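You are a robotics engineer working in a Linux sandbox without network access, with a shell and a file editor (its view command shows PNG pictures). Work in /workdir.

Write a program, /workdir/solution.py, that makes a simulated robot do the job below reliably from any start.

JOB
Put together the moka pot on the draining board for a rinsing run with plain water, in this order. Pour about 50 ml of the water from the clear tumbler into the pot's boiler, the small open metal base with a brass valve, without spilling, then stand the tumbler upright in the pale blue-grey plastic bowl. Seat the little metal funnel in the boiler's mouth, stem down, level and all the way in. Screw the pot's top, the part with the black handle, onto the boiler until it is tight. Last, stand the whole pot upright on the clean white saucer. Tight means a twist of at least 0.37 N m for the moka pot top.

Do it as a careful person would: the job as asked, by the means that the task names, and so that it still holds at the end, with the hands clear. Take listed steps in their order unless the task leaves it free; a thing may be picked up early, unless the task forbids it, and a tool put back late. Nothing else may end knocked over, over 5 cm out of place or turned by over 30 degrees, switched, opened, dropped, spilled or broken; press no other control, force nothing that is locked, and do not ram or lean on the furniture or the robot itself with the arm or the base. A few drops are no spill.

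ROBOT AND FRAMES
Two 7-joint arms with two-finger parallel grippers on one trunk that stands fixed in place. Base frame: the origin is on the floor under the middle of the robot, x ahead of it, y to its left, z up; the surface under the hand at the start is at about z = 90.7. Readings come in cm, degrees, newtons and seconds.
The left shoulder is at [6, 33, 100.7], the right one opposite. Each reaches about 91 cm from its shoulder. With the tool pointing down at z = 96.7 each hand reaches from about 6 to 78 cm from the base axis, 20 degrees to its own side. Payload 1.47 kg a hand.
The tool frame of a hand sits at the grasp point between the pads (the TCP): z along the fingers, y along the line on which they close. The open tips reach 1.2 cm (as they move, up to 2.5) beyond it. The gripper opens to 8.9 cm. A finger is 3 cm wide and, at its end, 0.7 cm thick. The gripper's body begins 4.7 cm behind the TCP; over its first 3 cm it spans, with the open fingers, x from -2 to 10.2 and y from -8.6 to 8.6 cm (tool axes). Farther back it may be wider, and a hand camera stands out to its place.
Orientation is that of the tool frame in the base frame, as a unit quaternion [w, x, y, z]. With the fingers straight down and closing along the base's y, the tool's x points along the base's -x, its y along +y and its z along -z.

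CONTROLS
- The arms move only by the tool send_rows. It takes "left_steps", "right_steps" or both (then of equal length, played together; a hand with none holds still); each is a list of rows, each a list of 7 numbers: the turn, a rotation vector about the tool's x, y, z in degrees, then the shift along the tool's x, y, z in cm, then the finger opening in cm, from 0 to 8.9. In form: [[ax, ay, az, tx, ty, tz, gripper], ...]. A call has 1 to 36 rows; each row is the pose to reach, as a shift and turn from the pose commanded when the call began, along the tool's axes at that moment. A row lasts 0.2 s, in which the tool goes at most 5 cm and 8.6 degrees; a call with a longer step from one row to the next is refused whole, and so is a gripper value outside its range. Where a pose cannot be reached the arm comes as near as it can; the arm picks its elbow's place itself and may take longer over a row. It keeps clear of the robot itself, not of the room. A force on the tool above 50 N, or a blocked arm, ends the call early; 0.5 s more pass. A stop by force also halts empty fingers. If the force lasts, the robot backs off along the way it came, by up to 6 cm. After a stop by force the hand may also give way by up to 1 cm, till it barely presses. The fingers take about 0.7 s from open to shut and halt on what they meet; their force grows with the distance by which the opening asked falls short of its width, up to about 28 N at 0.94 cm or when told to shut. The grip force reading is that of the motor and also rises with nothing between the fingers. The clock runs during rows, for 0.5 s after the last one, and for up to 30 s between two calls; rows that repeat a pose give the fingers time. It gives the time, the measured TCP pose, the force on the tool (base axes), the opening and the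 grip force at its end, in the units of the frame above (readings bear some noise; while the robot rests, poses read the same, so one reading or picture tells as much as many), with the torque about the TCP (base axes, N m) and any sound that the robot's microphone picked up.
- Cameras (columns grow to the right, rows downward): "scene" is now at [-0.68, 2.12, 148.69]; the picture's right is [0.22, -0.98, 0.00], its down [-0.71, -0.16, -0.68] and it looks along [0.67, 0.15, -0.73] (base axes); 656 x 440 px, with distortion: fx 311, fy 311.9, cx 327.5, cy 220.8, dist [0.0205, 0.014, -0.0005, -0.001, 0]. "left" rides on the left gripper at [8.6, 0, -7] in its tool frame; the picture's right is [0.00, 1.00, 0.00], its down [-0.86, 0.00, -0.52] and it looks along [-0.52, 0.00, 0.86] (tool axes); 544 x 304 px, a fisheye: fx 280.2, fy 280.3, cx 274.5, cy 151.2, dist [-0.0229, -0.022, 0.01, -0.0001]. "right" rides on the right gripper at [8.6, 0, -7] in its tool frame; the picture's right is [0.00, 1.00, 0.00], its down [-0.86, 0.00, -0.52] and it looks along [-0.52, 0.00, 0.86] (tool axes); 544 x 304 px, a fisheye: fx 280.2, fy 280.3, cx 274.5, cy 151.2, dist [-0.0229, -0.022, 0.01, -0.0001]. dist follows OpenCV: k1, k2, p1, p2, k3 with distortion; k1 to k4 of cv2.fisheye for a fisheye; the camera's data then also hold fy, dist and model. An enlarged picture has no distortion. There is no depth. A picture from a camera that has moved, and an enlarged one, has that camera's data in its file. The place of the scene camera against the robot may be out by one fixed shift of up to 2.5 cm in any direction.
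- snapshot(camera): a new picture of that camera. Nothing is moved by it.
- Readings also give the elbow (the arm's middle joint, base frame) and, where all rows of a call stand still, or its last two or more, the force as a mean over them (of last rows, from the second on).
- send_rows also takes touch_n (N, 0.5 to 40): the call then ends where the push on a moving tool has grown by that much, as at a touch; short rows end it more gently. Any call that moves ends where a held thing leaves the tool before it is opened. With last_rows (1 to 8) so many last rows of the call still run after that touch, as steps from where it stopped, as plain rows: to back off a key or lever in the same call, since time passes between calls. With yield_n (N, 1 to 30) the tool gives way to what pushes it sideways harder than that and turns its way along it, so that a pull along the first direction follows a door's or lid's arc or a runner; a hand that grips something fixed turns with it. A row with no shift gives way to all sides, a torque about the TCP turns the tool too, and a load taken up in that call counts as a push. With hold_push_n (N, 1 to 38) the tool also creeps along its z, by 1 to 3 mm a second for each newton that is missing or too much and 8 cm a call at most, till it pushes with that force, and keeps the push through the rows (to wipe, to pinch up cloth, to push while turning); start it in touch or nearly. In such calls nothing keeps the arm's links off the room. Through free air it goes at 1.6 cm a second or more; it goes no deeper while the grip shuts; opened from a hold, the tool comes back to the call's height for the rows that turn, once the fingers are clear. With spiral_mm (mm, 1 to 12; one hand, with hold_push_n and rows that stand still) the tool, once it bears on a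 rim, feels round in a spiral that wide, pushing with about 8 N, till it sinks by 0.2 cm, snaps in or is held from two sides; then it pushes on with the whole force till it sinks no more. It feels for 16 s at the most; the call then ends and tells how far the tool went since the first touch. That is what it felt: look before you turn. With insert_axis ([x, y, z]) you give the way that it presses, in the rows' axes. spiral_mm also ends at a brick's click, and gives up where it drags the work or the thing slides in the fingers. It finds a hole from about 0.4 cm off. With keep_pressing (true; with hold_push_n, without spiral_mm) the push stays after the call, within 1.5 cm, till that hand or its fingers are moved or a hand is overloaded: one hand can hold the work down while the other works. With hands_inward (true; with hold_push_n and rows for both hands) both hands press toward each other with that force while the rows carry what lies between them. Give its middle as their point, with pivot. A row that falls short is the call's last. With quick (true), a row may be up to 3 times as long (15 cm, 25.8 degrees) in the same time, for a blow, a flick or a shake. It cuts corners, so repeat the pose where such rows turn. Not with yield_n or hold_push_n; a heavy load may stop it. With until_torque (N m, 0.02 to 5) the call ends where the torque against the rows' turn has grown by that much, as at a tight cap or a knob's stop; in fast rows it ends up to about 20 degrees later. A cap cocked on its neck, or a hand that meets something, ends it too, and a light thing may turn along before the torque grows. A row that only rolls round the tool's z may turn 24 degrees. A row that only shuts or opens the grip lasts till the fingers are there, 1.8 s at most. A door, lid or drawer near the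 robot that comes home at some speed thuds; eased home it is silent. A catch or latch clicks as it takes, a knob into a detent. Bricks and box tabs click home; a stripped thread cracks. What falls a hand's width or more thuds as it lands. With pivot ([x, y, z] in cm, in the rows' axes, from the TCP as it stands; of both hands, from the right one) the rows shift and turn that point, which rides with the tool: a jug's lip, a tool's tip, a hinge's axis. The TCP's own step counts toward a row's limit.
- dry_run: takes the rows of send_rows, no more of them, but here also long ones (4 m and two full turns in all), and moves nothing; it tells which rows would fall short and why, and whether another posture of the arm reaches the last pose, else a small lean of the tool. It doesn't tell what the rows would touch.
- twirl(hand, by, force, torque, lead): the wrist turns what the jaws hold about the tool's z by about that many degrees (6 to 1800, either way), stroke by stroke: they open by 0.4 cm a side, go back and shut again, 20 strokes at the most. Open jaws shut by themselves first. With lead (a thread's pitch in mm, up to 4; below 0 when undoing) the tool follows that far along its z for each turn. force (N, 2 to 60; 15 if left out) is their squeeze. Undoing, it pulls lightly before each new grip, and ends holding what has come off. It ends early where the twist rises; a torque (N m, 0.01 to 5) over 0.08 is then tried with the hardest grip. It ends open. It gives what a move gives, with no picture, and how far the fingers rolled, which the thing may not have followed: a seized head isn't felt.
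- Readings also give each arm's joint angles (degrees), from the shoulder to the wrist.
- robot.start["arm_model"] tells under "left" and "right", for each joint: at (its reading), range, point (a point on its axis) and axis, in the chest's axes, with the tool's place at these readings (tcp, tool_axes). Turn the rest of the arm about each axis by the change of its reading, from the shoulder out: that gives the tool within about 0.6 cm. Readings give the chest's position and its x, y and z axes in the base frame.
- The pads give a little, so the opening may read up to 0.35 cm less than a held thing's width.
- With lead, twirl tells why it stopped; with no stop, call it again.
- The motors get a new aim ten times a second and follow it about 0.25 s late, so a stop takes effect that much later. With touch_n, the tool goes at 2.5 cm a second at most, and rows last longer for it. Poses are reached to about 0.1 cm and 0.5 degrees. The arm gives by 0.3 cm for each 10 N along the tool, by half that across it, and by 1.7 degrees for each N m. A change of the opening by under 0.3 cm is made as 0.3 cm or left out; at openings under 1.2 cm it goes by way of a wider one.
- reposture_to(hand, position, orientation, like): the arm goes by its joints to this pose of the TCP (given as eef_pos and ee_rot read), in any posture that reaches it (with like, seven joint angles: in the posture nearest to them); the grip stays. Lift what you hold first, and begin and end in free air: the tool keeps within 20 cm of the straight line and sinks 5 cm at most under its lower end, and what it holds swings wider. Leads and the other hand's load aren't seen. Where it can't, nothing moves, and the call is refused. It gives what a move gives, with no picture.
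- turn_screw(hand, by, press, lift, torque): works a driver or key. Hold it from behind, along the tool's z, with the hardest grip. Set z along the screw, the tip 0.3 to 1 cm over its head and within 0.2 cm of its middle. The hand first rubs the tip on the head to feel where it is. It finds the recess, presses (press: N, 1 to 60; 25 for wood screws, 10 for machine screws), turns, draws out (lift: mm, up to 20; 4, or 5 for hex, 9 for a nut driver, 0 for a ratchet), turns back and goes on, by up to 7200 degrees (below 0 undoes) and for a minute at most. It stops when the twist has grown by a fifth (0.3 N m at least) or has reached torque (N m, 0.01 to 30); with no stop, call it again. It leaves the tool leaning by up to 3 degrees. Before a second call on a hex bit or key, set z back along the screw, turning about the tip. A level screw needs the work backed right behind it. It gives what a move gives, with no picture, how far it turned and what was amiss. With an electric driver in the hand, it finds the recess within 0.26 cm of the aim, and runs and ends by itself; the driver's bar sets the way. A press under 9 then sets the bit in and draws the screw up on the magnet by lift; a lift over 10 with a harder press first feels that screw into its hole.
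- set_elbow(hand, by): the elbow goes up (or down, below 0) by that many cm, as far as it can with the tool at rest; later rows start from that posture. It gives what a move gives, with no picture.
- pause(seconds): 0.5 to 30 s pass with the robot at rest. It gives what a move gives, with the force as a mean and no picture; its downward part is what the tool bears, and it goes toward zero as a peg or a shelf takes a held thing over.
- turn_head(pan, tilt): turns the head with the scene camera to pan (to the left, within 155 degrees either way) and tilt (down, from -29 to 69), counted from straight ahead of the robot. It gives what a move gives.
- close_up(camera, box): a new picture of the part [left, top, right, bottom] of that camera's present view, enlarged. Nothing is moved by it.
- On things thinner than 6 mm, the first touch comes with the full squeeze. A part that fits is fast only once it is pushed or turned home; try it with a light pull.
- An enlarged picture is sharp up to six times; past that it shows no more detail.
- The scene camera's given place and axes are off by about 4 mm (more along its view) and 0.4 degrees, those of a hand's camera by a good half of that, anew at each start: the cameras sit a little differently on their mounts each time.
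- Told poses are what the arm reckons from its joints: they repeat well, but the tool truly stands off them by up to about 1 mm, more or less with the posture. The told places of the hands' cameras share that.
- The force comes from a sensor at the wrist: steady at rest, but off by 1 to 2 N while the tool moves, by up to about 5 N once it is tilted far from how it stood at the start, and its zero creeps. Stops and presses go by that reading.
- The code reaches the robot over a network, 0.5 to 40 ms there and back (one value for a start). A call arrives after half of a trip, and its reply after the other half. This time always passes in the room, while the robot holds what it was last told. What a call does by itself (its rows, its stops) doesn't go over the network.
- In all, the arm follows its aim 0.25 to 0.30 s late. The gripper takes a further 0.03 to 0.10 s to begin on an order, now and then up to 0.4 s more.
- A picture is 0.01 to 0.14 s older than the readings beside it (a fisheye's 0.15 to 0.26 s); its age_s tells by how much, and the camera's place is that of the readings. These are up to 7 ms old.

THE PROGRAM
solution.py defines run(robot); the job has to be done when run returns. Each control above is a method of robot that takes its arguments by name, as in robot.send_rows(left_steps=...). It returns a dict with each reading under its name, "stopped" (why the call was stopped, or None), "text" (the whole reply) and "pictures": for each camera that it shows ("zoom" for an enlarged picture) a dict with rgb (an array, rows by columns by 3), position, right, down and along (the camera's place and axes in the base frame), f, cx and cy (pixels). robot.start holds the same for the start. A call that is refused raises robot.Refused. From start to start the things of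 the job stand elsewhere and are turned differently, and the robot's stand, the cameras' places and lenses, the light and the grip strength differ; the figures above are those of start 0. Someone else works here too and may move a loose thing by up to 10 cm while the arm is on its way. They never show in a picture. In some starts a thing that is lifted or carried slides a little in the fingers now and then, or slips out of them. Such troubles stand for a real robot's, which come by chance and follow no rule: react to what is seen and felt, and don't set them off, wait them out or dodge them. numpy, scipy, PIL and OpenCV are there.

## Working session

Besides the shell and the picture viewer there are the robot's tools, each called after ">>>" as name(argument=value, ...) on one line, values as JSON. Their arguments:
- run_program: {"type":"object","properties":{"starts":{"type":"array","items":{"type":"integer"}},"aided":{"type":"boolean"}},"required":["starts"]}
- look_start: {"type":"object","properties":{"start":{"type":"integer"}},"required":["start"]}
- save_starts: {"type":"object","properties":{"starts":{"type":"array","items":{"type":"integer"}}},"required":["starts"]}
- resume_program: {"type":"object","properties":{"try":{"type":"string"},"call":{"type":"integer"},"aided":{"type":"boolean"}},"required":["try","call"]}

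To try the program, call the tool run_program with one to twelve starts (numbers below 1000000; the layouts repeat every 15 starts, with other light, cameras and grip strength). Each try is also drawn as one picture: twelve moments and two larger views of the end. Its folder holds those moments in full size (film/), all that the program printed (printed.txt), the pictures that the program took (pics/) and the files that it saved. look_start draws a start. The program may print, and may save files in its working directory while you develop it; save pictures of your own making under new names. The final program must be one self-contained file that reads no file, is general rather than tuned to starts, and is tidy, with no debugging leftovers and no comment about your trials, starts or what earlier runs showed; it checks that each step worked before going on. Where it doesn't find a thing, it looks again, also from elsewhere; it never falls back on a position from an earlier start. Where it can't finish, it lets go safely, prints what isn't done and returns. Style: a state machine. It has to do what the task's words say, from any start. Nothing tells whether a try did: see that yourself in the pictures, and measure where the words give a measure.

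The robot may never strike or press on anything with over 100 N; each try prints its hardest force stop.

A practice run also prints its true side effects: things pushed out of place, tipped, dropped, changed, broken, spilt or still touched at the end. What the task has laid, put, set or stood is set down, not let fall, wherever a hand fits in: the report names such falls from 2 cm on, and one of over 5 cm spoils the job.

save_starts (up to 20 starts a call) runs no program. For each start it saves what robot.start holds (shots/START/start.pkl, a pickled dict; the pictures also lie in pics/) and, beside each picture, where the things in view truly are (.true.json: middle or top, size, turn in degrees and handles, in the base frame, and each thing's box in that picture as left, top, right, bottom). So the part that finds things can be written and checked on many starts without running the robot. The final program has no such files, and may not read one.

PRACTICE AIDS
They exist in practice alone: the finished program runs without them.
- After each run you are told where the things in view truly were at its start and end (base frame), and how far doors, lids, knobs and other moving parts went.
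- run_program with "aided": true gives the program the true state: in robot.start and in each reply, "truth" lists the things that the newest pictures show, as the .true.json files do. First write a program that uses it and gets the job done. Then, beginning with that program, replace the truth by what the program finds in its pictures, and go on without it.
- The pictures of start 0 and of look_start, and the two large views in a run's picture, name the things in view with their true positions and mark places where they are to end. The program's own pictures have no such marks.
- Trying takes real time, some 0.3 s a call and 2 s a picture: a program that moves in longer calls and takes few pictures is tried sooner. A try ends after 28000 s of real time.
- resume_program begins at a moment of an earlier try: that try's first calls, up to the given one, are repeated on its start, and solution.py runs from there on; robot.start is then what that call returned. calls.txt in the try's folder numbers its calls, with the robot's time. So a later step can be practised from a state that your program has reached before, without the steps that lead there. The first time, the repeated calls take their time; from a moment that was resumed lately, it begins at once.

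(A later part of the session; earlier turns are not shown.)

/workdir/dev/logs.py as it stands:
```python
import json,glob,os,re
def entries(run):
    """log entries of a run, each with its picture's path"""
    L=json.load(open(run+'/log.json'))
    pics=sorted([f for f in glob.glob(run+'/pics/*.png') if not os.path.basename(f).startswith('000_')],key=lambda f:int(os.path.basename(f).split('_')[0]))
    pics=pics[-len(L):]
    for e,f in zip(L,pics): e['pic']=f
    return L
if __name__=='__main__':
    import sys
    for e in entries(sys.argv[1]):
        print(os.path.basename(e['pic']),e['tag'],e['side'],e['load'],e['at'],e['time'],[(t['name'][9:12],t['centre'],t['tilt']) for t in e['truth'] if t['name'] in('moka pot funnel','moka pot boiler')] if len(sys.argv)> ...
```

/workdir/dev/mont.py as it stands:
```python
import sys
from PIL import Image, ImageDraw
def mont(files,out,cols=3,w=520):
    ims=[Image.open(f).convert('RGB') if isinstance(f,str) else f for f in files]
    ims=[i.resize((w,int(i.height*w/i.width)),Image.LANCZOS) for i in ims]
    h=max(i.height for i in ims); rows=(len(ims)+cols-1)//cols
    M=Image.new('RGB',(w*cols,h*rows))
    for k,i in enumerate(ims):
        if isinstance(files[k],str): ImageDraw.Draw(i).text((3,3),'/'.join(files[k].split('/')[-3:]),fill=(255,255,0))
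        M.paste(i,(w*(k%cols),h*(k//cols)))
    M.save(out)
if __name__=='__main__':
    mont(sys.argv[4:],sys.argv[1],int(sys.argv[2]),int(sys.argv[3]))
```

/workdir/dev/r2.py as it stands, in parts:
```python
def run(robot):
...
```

>>> run_program(starts=[16,17,18,19,20,21,22,23,24,25,26,27], aided=true)

```text
start 16: the program ran to its end; ended at 13 s after 23 calls; force stops 0; side effects: none; picture: runs/020_start16/film.png
truly, at the start (base frame, cm): tumbler middle [44.0, 34.6, 95.0], turned 100.0 degrees; moka pot boiler middle [42.3, 15.6, 93.3], turned 28.0 degrees; moka pot funnel middle [40.0, 0.5, 93.1], turned -167.0 degrees; moka boiler top [42.3, 15.7, 90.9], turned 28.0 degrees; saucer middle [54.6, -17.0, 91.7], turned -155.0 degrees; moka pot lid middle [56.0, 6.6, 98.2], turned to -0.0 degrees (shut 0.0, open 110.0); moka pot top middle [56.0, 5.3, 94.0], turned -90.0 degrees; thirteenth curtain ring middle [23.2, 38.8, 83.7], slid to -0.0 (shut 0.0, open 55.2); mesh basket middle [75.0, -7.4, 98.3], turned -90.0 degrees
truly, at the end (base frame, cm): tumbler middle [44.0, 34.6, 95.0], turned 100.0 degrees; moka pot boiler middle [42.3, 15.6, 93.3], turned 28.0 degrees; suds bowl top [67.5, 38.8, 90.7], turned 98.0 degrees; moka pot funnel middle [40.0, 0.5, 93.1], turned -167.0 degrees; moka boiler top [42.3, 15.7, 90.9], turned 28.0 degrees; saucer middle [54.6, -17.0, 91.7], turned -155.0 degrees; moka pot lid middle [56.0, 6.6, 98.2], turned to -0.0 degrees (shut 0.0, open 110.0); moka pot top middle [56.0, 5.3, 94.0], turned -90.0 degrees
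truly, parts that move: moka pot lid turns from 0 (shut) to 110 (open) degrees: -0 at the start, -0 to -0 on the way, -0 at the end; thirteenth curtain ring slides from 0 (shut) to 552 (open) mm: -0 at the start, -0 to -0 on the way, -0 at the end
{'tumbler': [44.0, 34.6, 90.4], 'bowl': [67.5, 38.8, 90.4], 'boiler': [42.3, 15.6, 90.5], 'funnel': [40.0, 0.5, 90.6], 'top': [56.0, 6.6, 90.5], 'saucer': [54.6, -17.0, 90.7]}

start 17: the program ran to its end; ended at 12 s after 22 calls; force stops 0; side effects: none; picture: runs/020_start17/film.png
truly, at the start (base frame, cm): tumbler middle [47.8, 34.3, 94.9], turned -32.0 degrees; moka pot boiler middle [54.0, 17.6, 93.2], turned 14.0 degrees; moka pot funnel middle [39.3, 20.2, 93.0], turned 127.0 degrees; moka boiler top [54.0, 17.7, 90.9], turned 14.0 degrees; saucer middle [49.0, -21.3, 91.7], turned 85.0 degrees; moka pot lid middle [56.0, 1.2, 98.2], turned to -0.0 degrees (shut 0.0, open 110.0); thirteenth curtain ring middle [23.2, 33.8, 83.7], slid to -0.0 (shut 0.0, open 55.2); moka pot top middle [56.0, -0.1, 94.0], turned -90.0 degrees; twelfth curtain ring middle [23.2, 38.9, 83.7], slid to 0.0 (shut 0.0, open 50.9); eleventh curtain ring middle [23.2, 43.5, 83.7], slid to -0.0 (shut 0.0, open 47.1)
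truly, at the end (base frame, cm): tumbler middle [47.8, 34.3, 94.9], turned -32.0 degrees; moka pot boiler middle [54.0, 17.6, 93.2], turned 14.0 degrees; suds bowl top [69.6, 32.8, 90.8], turned 19.0 degrees; moka pot funnel middle [39.3, 20.2, 93.0], turned 127.0 degrees; moka boiler top [54.0, 17.7, 90.9], turned 14.0 degrees; saucer middle [49.0, -21.3, 91.7], turned 85.0 degrees; moka pot lid middle [56.0, 1.2, 98.2], turned to -0.0 degrees (shut 0.0, open 110.0); moka pot top middle [56.0, -0.1, 94.0], turned -90.0 degrees
truly, parts that move: moka pot lid turns from 0 (shut) to 110 (open) degrees: -0 at the start, -0 to -0 on the way, -0 at the end; thirteenth curtain ring slides from 0 (shut) to 552 (open) mm: -0 at the start, -0 to -0 on the way, -0 at the end; twelfth curtain ring slides from 0 (shut) to 509 (open) mm: 0 at the start, 0 to 0 on the way, 0 at the end; eleventh curtain ring slides from 0 (shut) to 471 (open) mm: -0 at the start, -0 to -0 on the way, -0 at the end
{'tumbler': [47.8, 34.3, 90.3], 'bowl': [69.6, 32.8, 90.5], 'boiler': [54.0, 17.6, 90.4], 'funnel': [39.3, 20.2, 90.4], 'top': [56.0, 1.2, 90.5], 'saucer': [49.0, -21.3, 90.7]}

start 18: the program ran to its end; ended at 13 s after 22 calls; force stops 0; side effects: none; picture: runs/020_start18/film.png
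truly, at the start (base frame, cm): tumbler middle [46.5, 27.2, 95.0], turned 168.0 degrees; moka pot boiler middle [42.3, 5.7, 93.3], turned 52.0 degrees; moka pot funnel middle [36.6, 18.7, 93.0], turned -149.0 degrees; moka boiler top [42.3, 5.7, 90.9], turned 52.0 degrees; saucer middle [44.6, -20.9, 91.7], turned -177.0 degrees; moka pot lid middle [56.0, 1.0, 98.2], turned to -0.0 degrees (shut 0.0, open 110.0); moka pot top middle [56.0, -0.3, 94.0], turned -90.0 degrees; thirteenth curtain ring middle [23.2, 33.8, 83.7], slid to -0.0 (shut 0.0, open 55.2); twelfth curtain ring middle [23.2, 38.9, 83.7], slid to 0.0 (shut 0.0, open 50.9); eleventh curtain ring middle [23.2, 43.5, 83.7], slid to -0.0 (shut 0.0, open 47.1)
truly, at the end (base frame, cm): tumbler middle [46.5, 27.2, 95.0], turned 168.0 degrees; moka pot boiler middle [42.3, 5.7, 93.3], turned 52.0 degrees; suds bowl top [68.1, 26.2, 90.8], turned 24.0 degrees; moka pot funnel middle [36.6, 18.7, 93.0], turned -149.0 degrees; moka boiler top [42.3, 5.7, 90.9], turned 52.0 degrees; saucer middle [44.6, -20.9, 91.7], turned -177.0 degrees; moka pot lid middle [56.0, 1.0, 98.2], turned to -0.0 degrees (shut 0.0, open 110.0); moka pot top middle [56.0, -0.3, 94.0], turned -90.0 degrees
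truly, parts that move: moka pot lid turns from 0 (shut) to 110 (open) degrees: -0 at the start, -0 to -0 on the way, -0 at the end; thirteenth curtain ring slides from 0 (shut) to 552 (open) mm: -0 at the start, -0 to -0 on the way, -0 at the end; twelfth curtain ring slides from 0 (shut) to 509 (open) mm: 0 at the start, 0 to 0 on the way, 0 at the end; eleventh curtain ring slides from 0 (shut) to 471 (open) mm: -0 at the start, -0 to -0 on the way, -0 at the end
{'tumbler': [46.5, 27.2, 90.4], 'bowl': [68.1, 26.2, 90.5], 'boiler': [42.3, 5.7, 90.6], 'funnel': [36.6, 18.7, 90.4], 'top': [56.0, 1.0, 90.5], 'saucer': [44.6, -20.9, 90.7]}

start 19: the program ran to its end; ended at 14 s after 23 calls; force stops 0; side effects: none; picture: runs/020_start19/film.png
truly, at the start (base frame, cm): tumbler middle [61.0, 25.6, 95.0], turned 152.0 degrees; moka pot boiler middle [38.5, 7.7, 93.2], turned -93.0 degrees; suds bowl top [55.8, 9.9, 90.9], turned 84.0 degrees; moka pot funnel middle [36.6, -16.1, 93.2], turned 158.0 degrees; moka boiler top [38.6, 7.7, 90.9], turned -93.0 degrees; saucer middle [57.8, -29.6, 91.7], turned -25.0 degrees; moka pot lid middle [56.0, -5.5, 98.2], turned to -0.0 degrees (shut 0.0, open 110.0); small plastic bowl middle [55.8, 9.9, 94.3], turned 84.0 degrees; moka pot top middle [56.0, -6.8, 94.0], turned -90.0 degrees; thirteenth curtain ring middle [23.2, 28.8, 83.7], slid to -0.0 (shut 0.0, open 55.2); twelfth curtain ring middle [23.2, 33.9, 83.7], slid to 0.0 (shut 0.0, open 50.9)
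truly, at the end (base frame, cm): tumbler middle [61.0, 25.6, 95.0], turned 152.0 degrees; moka pot boiler middle [38.5, 7.7, 93.2], turned -93.0 degrees; suds bowl top [55.8, 9.9, 90.9], turned 84.0 degrees; moka pot funnel middle [36.6, -16.1, 93.2], turned 158.0 degrees; moka boiler top [38.6, 7.7, 90.9], turned -93.0 degrees; saucer middle [57.8, -29.6, 91.7], turned -25.0 degrees; moka pot lid middle [56.0, -5.5, 98.2], turned to -0.0 degrees (shut 0.0, open 110.0); small plastic bowl middle [55.8, 9.9, 94.3], turned 84.0 degrees; moka pot top middle [56.0, -6.8, 94.0], turned -90.0 degrees
truly, parts that move: moka pot lid turns from 0 (shut) to 110 (open) degrees: -0 at the start, -0 to -0 on the way, -0 at the end; thirteenth curtain ring slides from 0 (shut) to 552 (open) mm: -0 at the start, -0 to -0 on the way, -0 at the end; twelfth curtain ring slides from 0 (shut) to 509 (open) mm: 0 at the start, 0 to 0 on the way, 0 at the end
{'tumbler': [61.0, 25.6, 90.4], 'bowl': [55.8, 9.9, 90.6], 'boiler': [38.5, 7.7, 90.5], 'funnel': [36.6, -16.1, 90.6], 'top': [56.0, -5.5, 90.6], 'saucer': [57.8, -29.6, 90.7]}

start 20: the program ran to its end; ended at 12 s after 22 calls; force stops 0; side effects: none; picture: runs/020_start20/film.png
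truly, at the start (base frame, cm): tumbler middle [56.9, 40.2, 94.9], turned -109.0 degrees; moka pot boiler middle [42.5, 10.5, 93.3], turned -14.0 degrees; moka pot funnel middle [43.1, 0.9, 93.1], turned 27.0 degrees; moka boiler top [42.5, 10.6, 90.9], turned -14.0 degrees; saucer middle [57.8, -20.0, 91.7], turned -139.0 degrees; moka pot lid middle [58.2, -1.9, 98.3], turned to -0.0 degrees (shut 0.0, open 110.0); moka pot top middle [58.2, -3.2, 94.1], turned -90.0 degrees; thirteenth curtain ring middle [28.2, 38.8, 83.7], slid to -0.0 (shut 0.0, open 55.2); small plastic bowl middle [68.7, 21.4, 94.2], turned 12.0 degrees
truly, at the end (base frame, cm): tumbler middle [56.9, 40.2, 94.9], turned -109.0 degrees; moka pot boiler middle [42.5, 10.5, 93.3], turned -14.0 degrees; suds bowl top [68.7, 21.4, 90.9], turned 12.0 degrees; moka pot funnel middle [43.1, 0.9, 93.1], turned 27.0 degrees; moka boiler top [42.5, 10.6, 90.9], turned -14.0 degrees; saucer middle [57.8, -20.0, 91.7], turned -139.0 degrees; moka pot lid middle [58.2, -1.9, 98.3], turned to -0.0 degrees (shut 0.0, open 110.0); moka pot top middle [58.2, -3.2, 94.1], turned -90.0 degrees
truly, parts that move: moka pot lid turns from 0 (shut) to 110 (open) degrees: -0 at the start, -0 to -0 on the way, -0 at the end; thirteenth curtain ring slides from 0 (shut) to 552 (open) mm: -0 at the start, -0 to -0 on the way, -0 at the end
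{'tumbler': [56.9, 40.2, 90.3], 'bowl': [68.7, 21.4, 90.6], 'boiler': [42.5, 10.5, 90.6], 'funnel': [43.1, 0.9, 90.6], 'top': [58.2, -1.9, 90.6], 'saucer': [57.8, -20.0, 90.7]}

start 21: the program ran to its end; ended at 15 s after 25 calls; force stops 0; side effects: none; picture: runs/020_start21/film.png
truly, at the start (base frame, cm): tumbler middle [42.4, 22.0, 95.0], turned 158.0 degrees; moka pot boiler middle [51.1, 7.9, 93.2], turned 149.0 degrees; moka pot funnel middle [45.9, -4.1, 93.1], turned 173.0 degrees; moka boiler top [51.1, 7.9, 90.9], turned 149.0 degrees; saucer middle [45.6, -22.8, 91.7], turned -63.0 degrees; moka pot lid middle [61.0, -8.4, 98.3], turned to -0.0 degrees (shut 0.0, open 110.0); moka pot top middle [61.0, -9.7, 94.1], turned -90.0 degrees; small plastic bowl middle [67.3, 8.3, 94.3], turned 150.0 degrees
truly, at the end (base frame, cm): tumbler middle [42.4, 22.0, 95.0], turned 158.0 degrees; moka pot boiler middle [51.1, 7.9, 93.2], turned 149.0 degrees; suds bowl top [67.3, 8.3, 90.9], turned 150.0 degrees; moka pot funnel middle [45.9, -4.1, 93.1], turned 173.0 degrees; moka boiler top [51.1, 7.9, 90.9], turned 149.0 degrees; saucer middle [45.6, -22.8, 91.7], turned -63.0 degrees; moka pot lid middle [61.0, -8.4, 98.3], turned to -0.0 degrees (shut 0.0, open 110.0); moka pot top middle [61.0, -9.7, 94.1], turned -90.0 degrees
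truly, parts that move: moka pot lid turns from 0 (shut) to 110 (open) degrees: -0 at the start, -0 to -0 on the way, -0 at the end
{'tumbler': [42.4, 22.0, 90.4], 'bowl': [67.3, 8.3, 90.6], 'boiler': [51.1, 7.9, 90.5], 'funnel': [45.9, -4.1, 90.6], 'top': [61.0, -8.4, 90.6], 'saucer': [45.6, -22.8, 90.7]}

start 22: the program ran to its end; ended at 13 s after 22 calls; force stops 0; side effects: none; picture: runs/020_start22/film.png
truly, at the start (base frame, cm): tumbler middle [40.8, 30.0, 95.0], turned -163.0 degrees; moka pot boiler middle [39.3, 17.8, 93.2], turned 41.0 degrees; moka pot funnel middle [50.0, 11.6, 93.0], turned 103.0 degrees; moka boiler top [39.3, 17.8, 90.9], turned 41.0 degrees; saucer middle [46.1, -21.0, 91.7], turned 15.0 degrees; moka pot lid middle [56.0, 1.9, 98.2], turned to -0.0 degrees (shut 0.0, open 110.0); moka pot top middle [56.0, 0.6, 94.0], turned -90.0 degrees; thirteenth curtain ring middle [23.2, 33.8, 83.7], slid to -0.0 (shut 0.0, open 55.2)
truly, at the end (base frame, cm): tumbler middle [40.8, 30.0, 95.0], turned -163.0 degrees; moka pot boiler middle [39.3, 17.8, 93.2], turned 41.0 degrees; suds bowl top [64.7, 29.1, 90.8], turned 6.0 degrees; moka pot funnel middle [50.0, 11.6, 93.0], turned 103.0 degrees; moka boiler top [39.3, 17.8, 90.9], turned 41.0 degrees; saucer middle [46.1, -21.0, 91.7], turned 15.0 degrees; moka pot lid middle [56.0, 1.9, 98.2], turned to -0.0 degrees (shut 0.0, open 110.0); moka pot top middle [56.0, 0.6, 94.0], turned -90.0 degrees
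truly, parts that move: moka pot lid turns from 0 (shut) to 110 (open) degrees: -0 at the start, -0 to -0 on the way, -0 at the end; thirteenth curtain ring slides from 0 (shut) to 552 (open) mm: -0 at the start, -0 to -0 on the way, -0 at the end
{'tumbler': [40.8, 30.0, 90.4], 'bowl': [64.7, 29.1, 90.5], 'boiler': [39.3, 17.8, 90.4], 'funnel': [50.0, 11.6, 90.5], 'top': [56.0, 1.9, 90.5], 'saucer': [46.1, -21.0, 90.7]}

start 23: the program ran to its end; ended at 12 s after 22 calls; force stops 0; side effects: none; picture: runs/020_start23/film.png
truly, at the start (base frame, cm): tumbler middle [56.6, 11.4, 95.1], turned 128.0 degrees; moka pot boiler middle [41.1, 8.7, 93.3], turned 76.0 degrees; suds bowl top [61.1, 27.5, 90.8], turned -102.0 degrees; moka pot funnel middle [44.9, 21.5, 93.0], turned -57.0 degrees; moka boiler top [41.0, 8.7, 90.9], turned 76.0 degrees; saucer middle [42.2, -7.2, 91.6], turned 80.0 degrees; moka pot lid middle [56.0, -2.3, 98.3], turned to -0.0 degrees (shut 0.0, open 110.0); moka pot top middle [56.0, -3.6, 94.1], turned -90.0 degrees; small plastic bowl middle [61.1, 27.5, 94.2], turned -102.0 degrees
truly, at the end (base frame, cm): tumbler middle [56.6, 11.4, 95.1], turned 128.0 degrees; moka pot boiler middle [41.1, 8.7, 93.3], turned 76.0 degrees; suds bowl top [61.1, 27.5, 90.8], turned -102.0 degrees; moka pot funnel middle [44.9, 21.5, 93.0], turned -57.0 degrees; moka boiler top [41.0, 8.7, 90.9], turned 76.0 degrees; saucer middle [42.2, -7.2, 91.6], turned 80.0 degrees; moka pot lid middle [56.0, -2.3, 98.3], turned to -0.0 degrees (shut 0.0, open 110.0); moka pot top middle [56.0, -3.6, 94.1], turned -90.0 degrees; small plastic bowl middle [61.1, 27.5, 94.2], turned -102.0 degrees
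truly, parts that move: moka pot lid turns from 0 (shut) to 110 (open) degrees: -0 at the start, -0 to -0 on the way, -0 at the end
{'tumbler': [56.6, 11.4, 90.5], 'bowl': [61.1, 27.5, 90.5], 'boiler': [41.1, 8.7, 90.5], 'funnel': [44.9, 21.5, 90.4], 'top': [56.0, -2.3, 90.6], 'saucer': [42.2, -7.2, 90.6]}

start 24: the program ran to its end; ended at 12 s after 20 calls; force stops 0; side effects: none; picture: runs/020_start24/film.png
truly, at the start (base frame, cm): tumbler middle [47.4, 27.7, 95.0], turned 103.0 degrees; moka pot boiler middle [60.9, 13.2, 93.2], turned 54.0 degrees; moka pot funnel middle [49.3, 9.6, 93.0], turned 178.0 degrees; moka boiler top [60.9, 13.2, 90.9], turned 54.0 degrees; saucer middle [68.0, -22.3, 91.7], turned -95.0 degrees; moka pot lid middle [66.0, 0.0, 98.2], turned to -0.0 degrees (shut 0.0, open 110.0); moka pot top middle [66.0, -1.2, 94.0], turned -90.0 degrees; thirteenth curtain ring middle [33.2, 33.8, 83.7], slid to -0.0 (shut 0.0, open 55.2); twelfth curtain ring middle [33.2, 38.9, 83.7], slid to 0.0 (shut 0.0, open 50.9); eleventh curtain ring middle [33.2, 43.5, 83.7], slid to -0.0 (shut 0.0, open 47.1)
truly, at the end (base frame, cm): tumbler middle [47.4, 27.7, 95.0], turned 103.0 degrees; moka pot boiler middle [60.9, 13.2, 93.2], turned 54.0 degrees; suds bowl top [76.3, 27.8, 90.8], turned -12.0 degrees; moka pot funnel middle [49.3, 9.6, 93.0], turned 178.0 degrees; moka boiler top [60.9, 13.2, 90.9], turned 54.0 degrees; saucer middle [68.0, -22.3, 91.7], turned -95.0 degrees; moka pot lid middle [66.0, 0.0, 98.2], turned to -0.0 degrees (shut 0.0, open 110.0)
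truly, parts that move: moka pot lid turns from 0 (shut) to 110 (open) degrees: -0 at the start, -0 to -0 on the way, -0 at the end; thirteenth curtain ring slides from 0 (shut) to 552 (open) mm: -0 at the start, -0 to -0 on the way, -0 at the end; twelfth curtain ring slides from 0 (shut) to 509 (open) mm: 0 at the start, 0 to 0 on the way, 0 at the end; eleventh curtain ring slides from 0 (shut) to 471 (open) mm: -0 at the start, -0 to -0 on the way, -0 at the end
{'tumbler': [47.4, 27.7, 90.4], 'bowl': [76.3, 27.8, 90.5], 'boiler': [60.9, 13.2, 90.5], 'funnel': [49.3, 9.6, 90.5], 'saucer': [68.0, -22.3, 90.7]}

start 25: the program ran to its end; ended at 12 s after 22 calls; force stops 0; side effects: none; picture: runs/020_start25/film.png
truly, at the start (base frame, cm): tumbler middle [48.5, 17.0, 95.0], turned 75.0 degrees; moka pot boiler middle [38.5, 5.3, 93.3], turned 48.0 degrees; suds bowl top [68.1, 9.3, 90.9], turned 164.0 degrees; moka pot funnel middle [39.4, -14.8, 93.2], turned -138.0 degrees; moka boiler top [38.5, 5.3, 90.9], turned 48.0 degrees; saucer middle [48.8, -28.6, 91.7], turned 165.0 degrees; moka pot lid middle [50.7, -11.9, 98.3], turned to -0.0 degrees (shut 0.0, open 110.0); moka pot top middle [50.7, -13.2, 94.1], turned -90.0 degrees; small plastic bowl middle [68.1, 9.3, 94.3], turned 164.0 degrees
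truly, at the end (base frame, cm): tumbler middle [48.5, 17.0, 95.0], turned 75.0 degrees; moka pot boiler middle [38.5, 5.3, 93.3], turned 48.0 degrees; suds bowl top [68.1, 9.3, 90.9], turned 164.0 degrees; moka pot funnel middle [39.4, -14.8, 93.2], turned -138.0 degrees; moka boiler top [38.5, 5.3, 90.9], turned 48.0 degrees; saucer middle [48.8, -28.6, 91.7], turned 165.0 degrees; moka pot lid middle [50.7, -11.9, 98.3], turned to -0.0 degrees (shut 0.0, open 110.0); moka pot top middle [50.7, -13.2, 94.1], turned -90.0 degrees
truly, parts that move: moka pot lid turns from 0 (shut) to 110 (open) degrees: -0 at the start, -0 to -0 on the way, -0 at the end
{'tumbler': [48.5, 17.0, 90.4], 'bowl': [68.1, 9.3, 90.6], 'boiler': [38.5, 5.3, 90.5], 'funnel': [39.4, -14.8, 90.6], 'top': [50.7, -11.9, 90.6], 'saucer': [48.8, -28.6, 90.7]}

start 26: the program ran to its end; ended at 12 s after 22 calls; force stops 0; side effects: none; picture: runs/020_start26/film.png
truly, at the start (base frame, cm): tumbler middle [50.5, 38.6, 94.9], turned -95.0 degrees; moka pot boiler middle [47.7, 12.9, 93.3], turned 5.0 degrees; moka pot funnel middle [42.0, 0.2, 93.1], turned -73.0 degrees; moka boiler top [47.7, 12.9, 90.9], turned 5.0 degrees; saucer middle [59.8, -17.7, 91.7], turned -110.0 degrees; moka pot lid middle [61.0, 4.7, 98.2], turned to -0.0 degrees (shut 0.0, open 110.0); moka pot top middle [61.0, 3.4, 94.0], turned -90.0 degrees; thirteenth curtain ring middle [28.2, 38.8, 83.7], slid to -0.0 (shut 0.0, open 55.2)
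truly, at the end (base frame, cm): tumbler middle [50.5, 38.6, 94.9], turned -95.0 degrees; moka pot boiler middle [47.7, 12.9, 93.3], turned 5.0 degrees; suds bowl top [72.0, 21.1, 90.9], turned 44.0 degrees; moka pot funnel middle [42.0, 0.2, 93.1], turned -73.0 degrees; moka boiler top [47.7, 12.9, 90.9], turned 5.0 degrees; saucer middle [59.8, -17.7, 91.7], turned -110.0 degrees; moka pot lid middle [61.0, 4.7, 98.2], turned to -0.0 degrees (shut 0.0, open 110.0); moka pot top middle [61.0, 3.4, 94.0], turned -90.0 degrees
truly, parts that move: moka pot lid turns from 0 (shut) to 110 (open) degrees: -0 at the start, -0 to -0 on the way, -0 at the end; thirteenth curtain ring slides from 0 (shut) to 552 (open) mm: -0 at the start, -0 to -0 on the way, -0 at the end
{'tumbler': [50.5, 38.6, 90.3], 'bowl': [72.0, 21.1, 90.6], 'boiler': [47.7, 12.9, 90.5], 'funnel': [42.0, 0.2, 90.6], 'top': [61.0, 4.7, 90.6], 'saucer': [59.8, -17.7, 90.7]}

start 27: the program ran to its end; ended at 14 s after 24 calls; force stops 0; side effects: none; picture: runs/020_start27/film.png
truly, at the start (base frame, cm): tumbler middle [42.2, 30.9, 95.0], turned -177.0 degrees; moka pot boiler middle [51.5, 8.3, 93.3], turned -118.0 degrees; moka pot funnel middle [49.4, -4.1, 93.1], turned -114.0 degrees; moka boiler top [51.6, 8.3, 90.9], turned -118.0 degrees; saucer middle [53.2, -25.6, 91.7], turned 41.0 degrees; moka pot lid middle [58.2, -6.9, 98.3], turned to -0.0 degrees (shut 0.0, open 110.0); moka pot top middle [58.2, -8.2, 94.1], turned -90.0 degrees
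truly, at the end (base frame, cm): tumbler middle [42.2, 30.9, 95.0], turned -177.0 degrees; moka pot boiler middle [51.5, 8.3, 93.3], turned -118.0 degrees; suds bowl top [69.5, 30.7, 90.8], turned -47.0 degrees; moka pot funnel middle [49.4, -4.1, 93.1], turned -114.0 degrees; moka boiler top [51.6, 8.3, 90.9], turned -118.0 degrees; saucer middle [53.2, -25.6, 91.7], turned 41.0 degrees; moka pot lid middle [58.2, -6.9, 98.3], turned to -0.0 degrees (shut 0.0, open 110.0); moka pot top middle [58.2, -8.2, 94.1], turned -90.0 degrees
truly, parts that move: moka pot lid turns from 0 (shut) to 110 (open) degrees: -0 at the start, -0 to -0 on the way, -0 at the end
{'tumbler': [42.2, 30.9, 90.4], 'bowl': [69.5, 30.7, 90.5], 'boiler': [51.5, 8.3, 90.6], 'funnel': [49.4, -4.1, 90.6], 'top': [58.2, -6.9, 90.6], 'saucer': [53.2, -25.6, 90.7]}
```

```bash
cd /workdir; python3 - <<'E'
import sys; sys.path.insert(0,'dev')
from logs import entries
import subprocess
fs=[]
for s in (16,19,21,23,24,25):
    L=entries(f'runs/020_start{s}')
    fs+=[e['pic'] for e in L if e['tag']=='survey zoom']
subprocess.run(['python3','dev/mont.py','/tmp/m.png','4','400']+fs)
E
```

```text
(no output)
```

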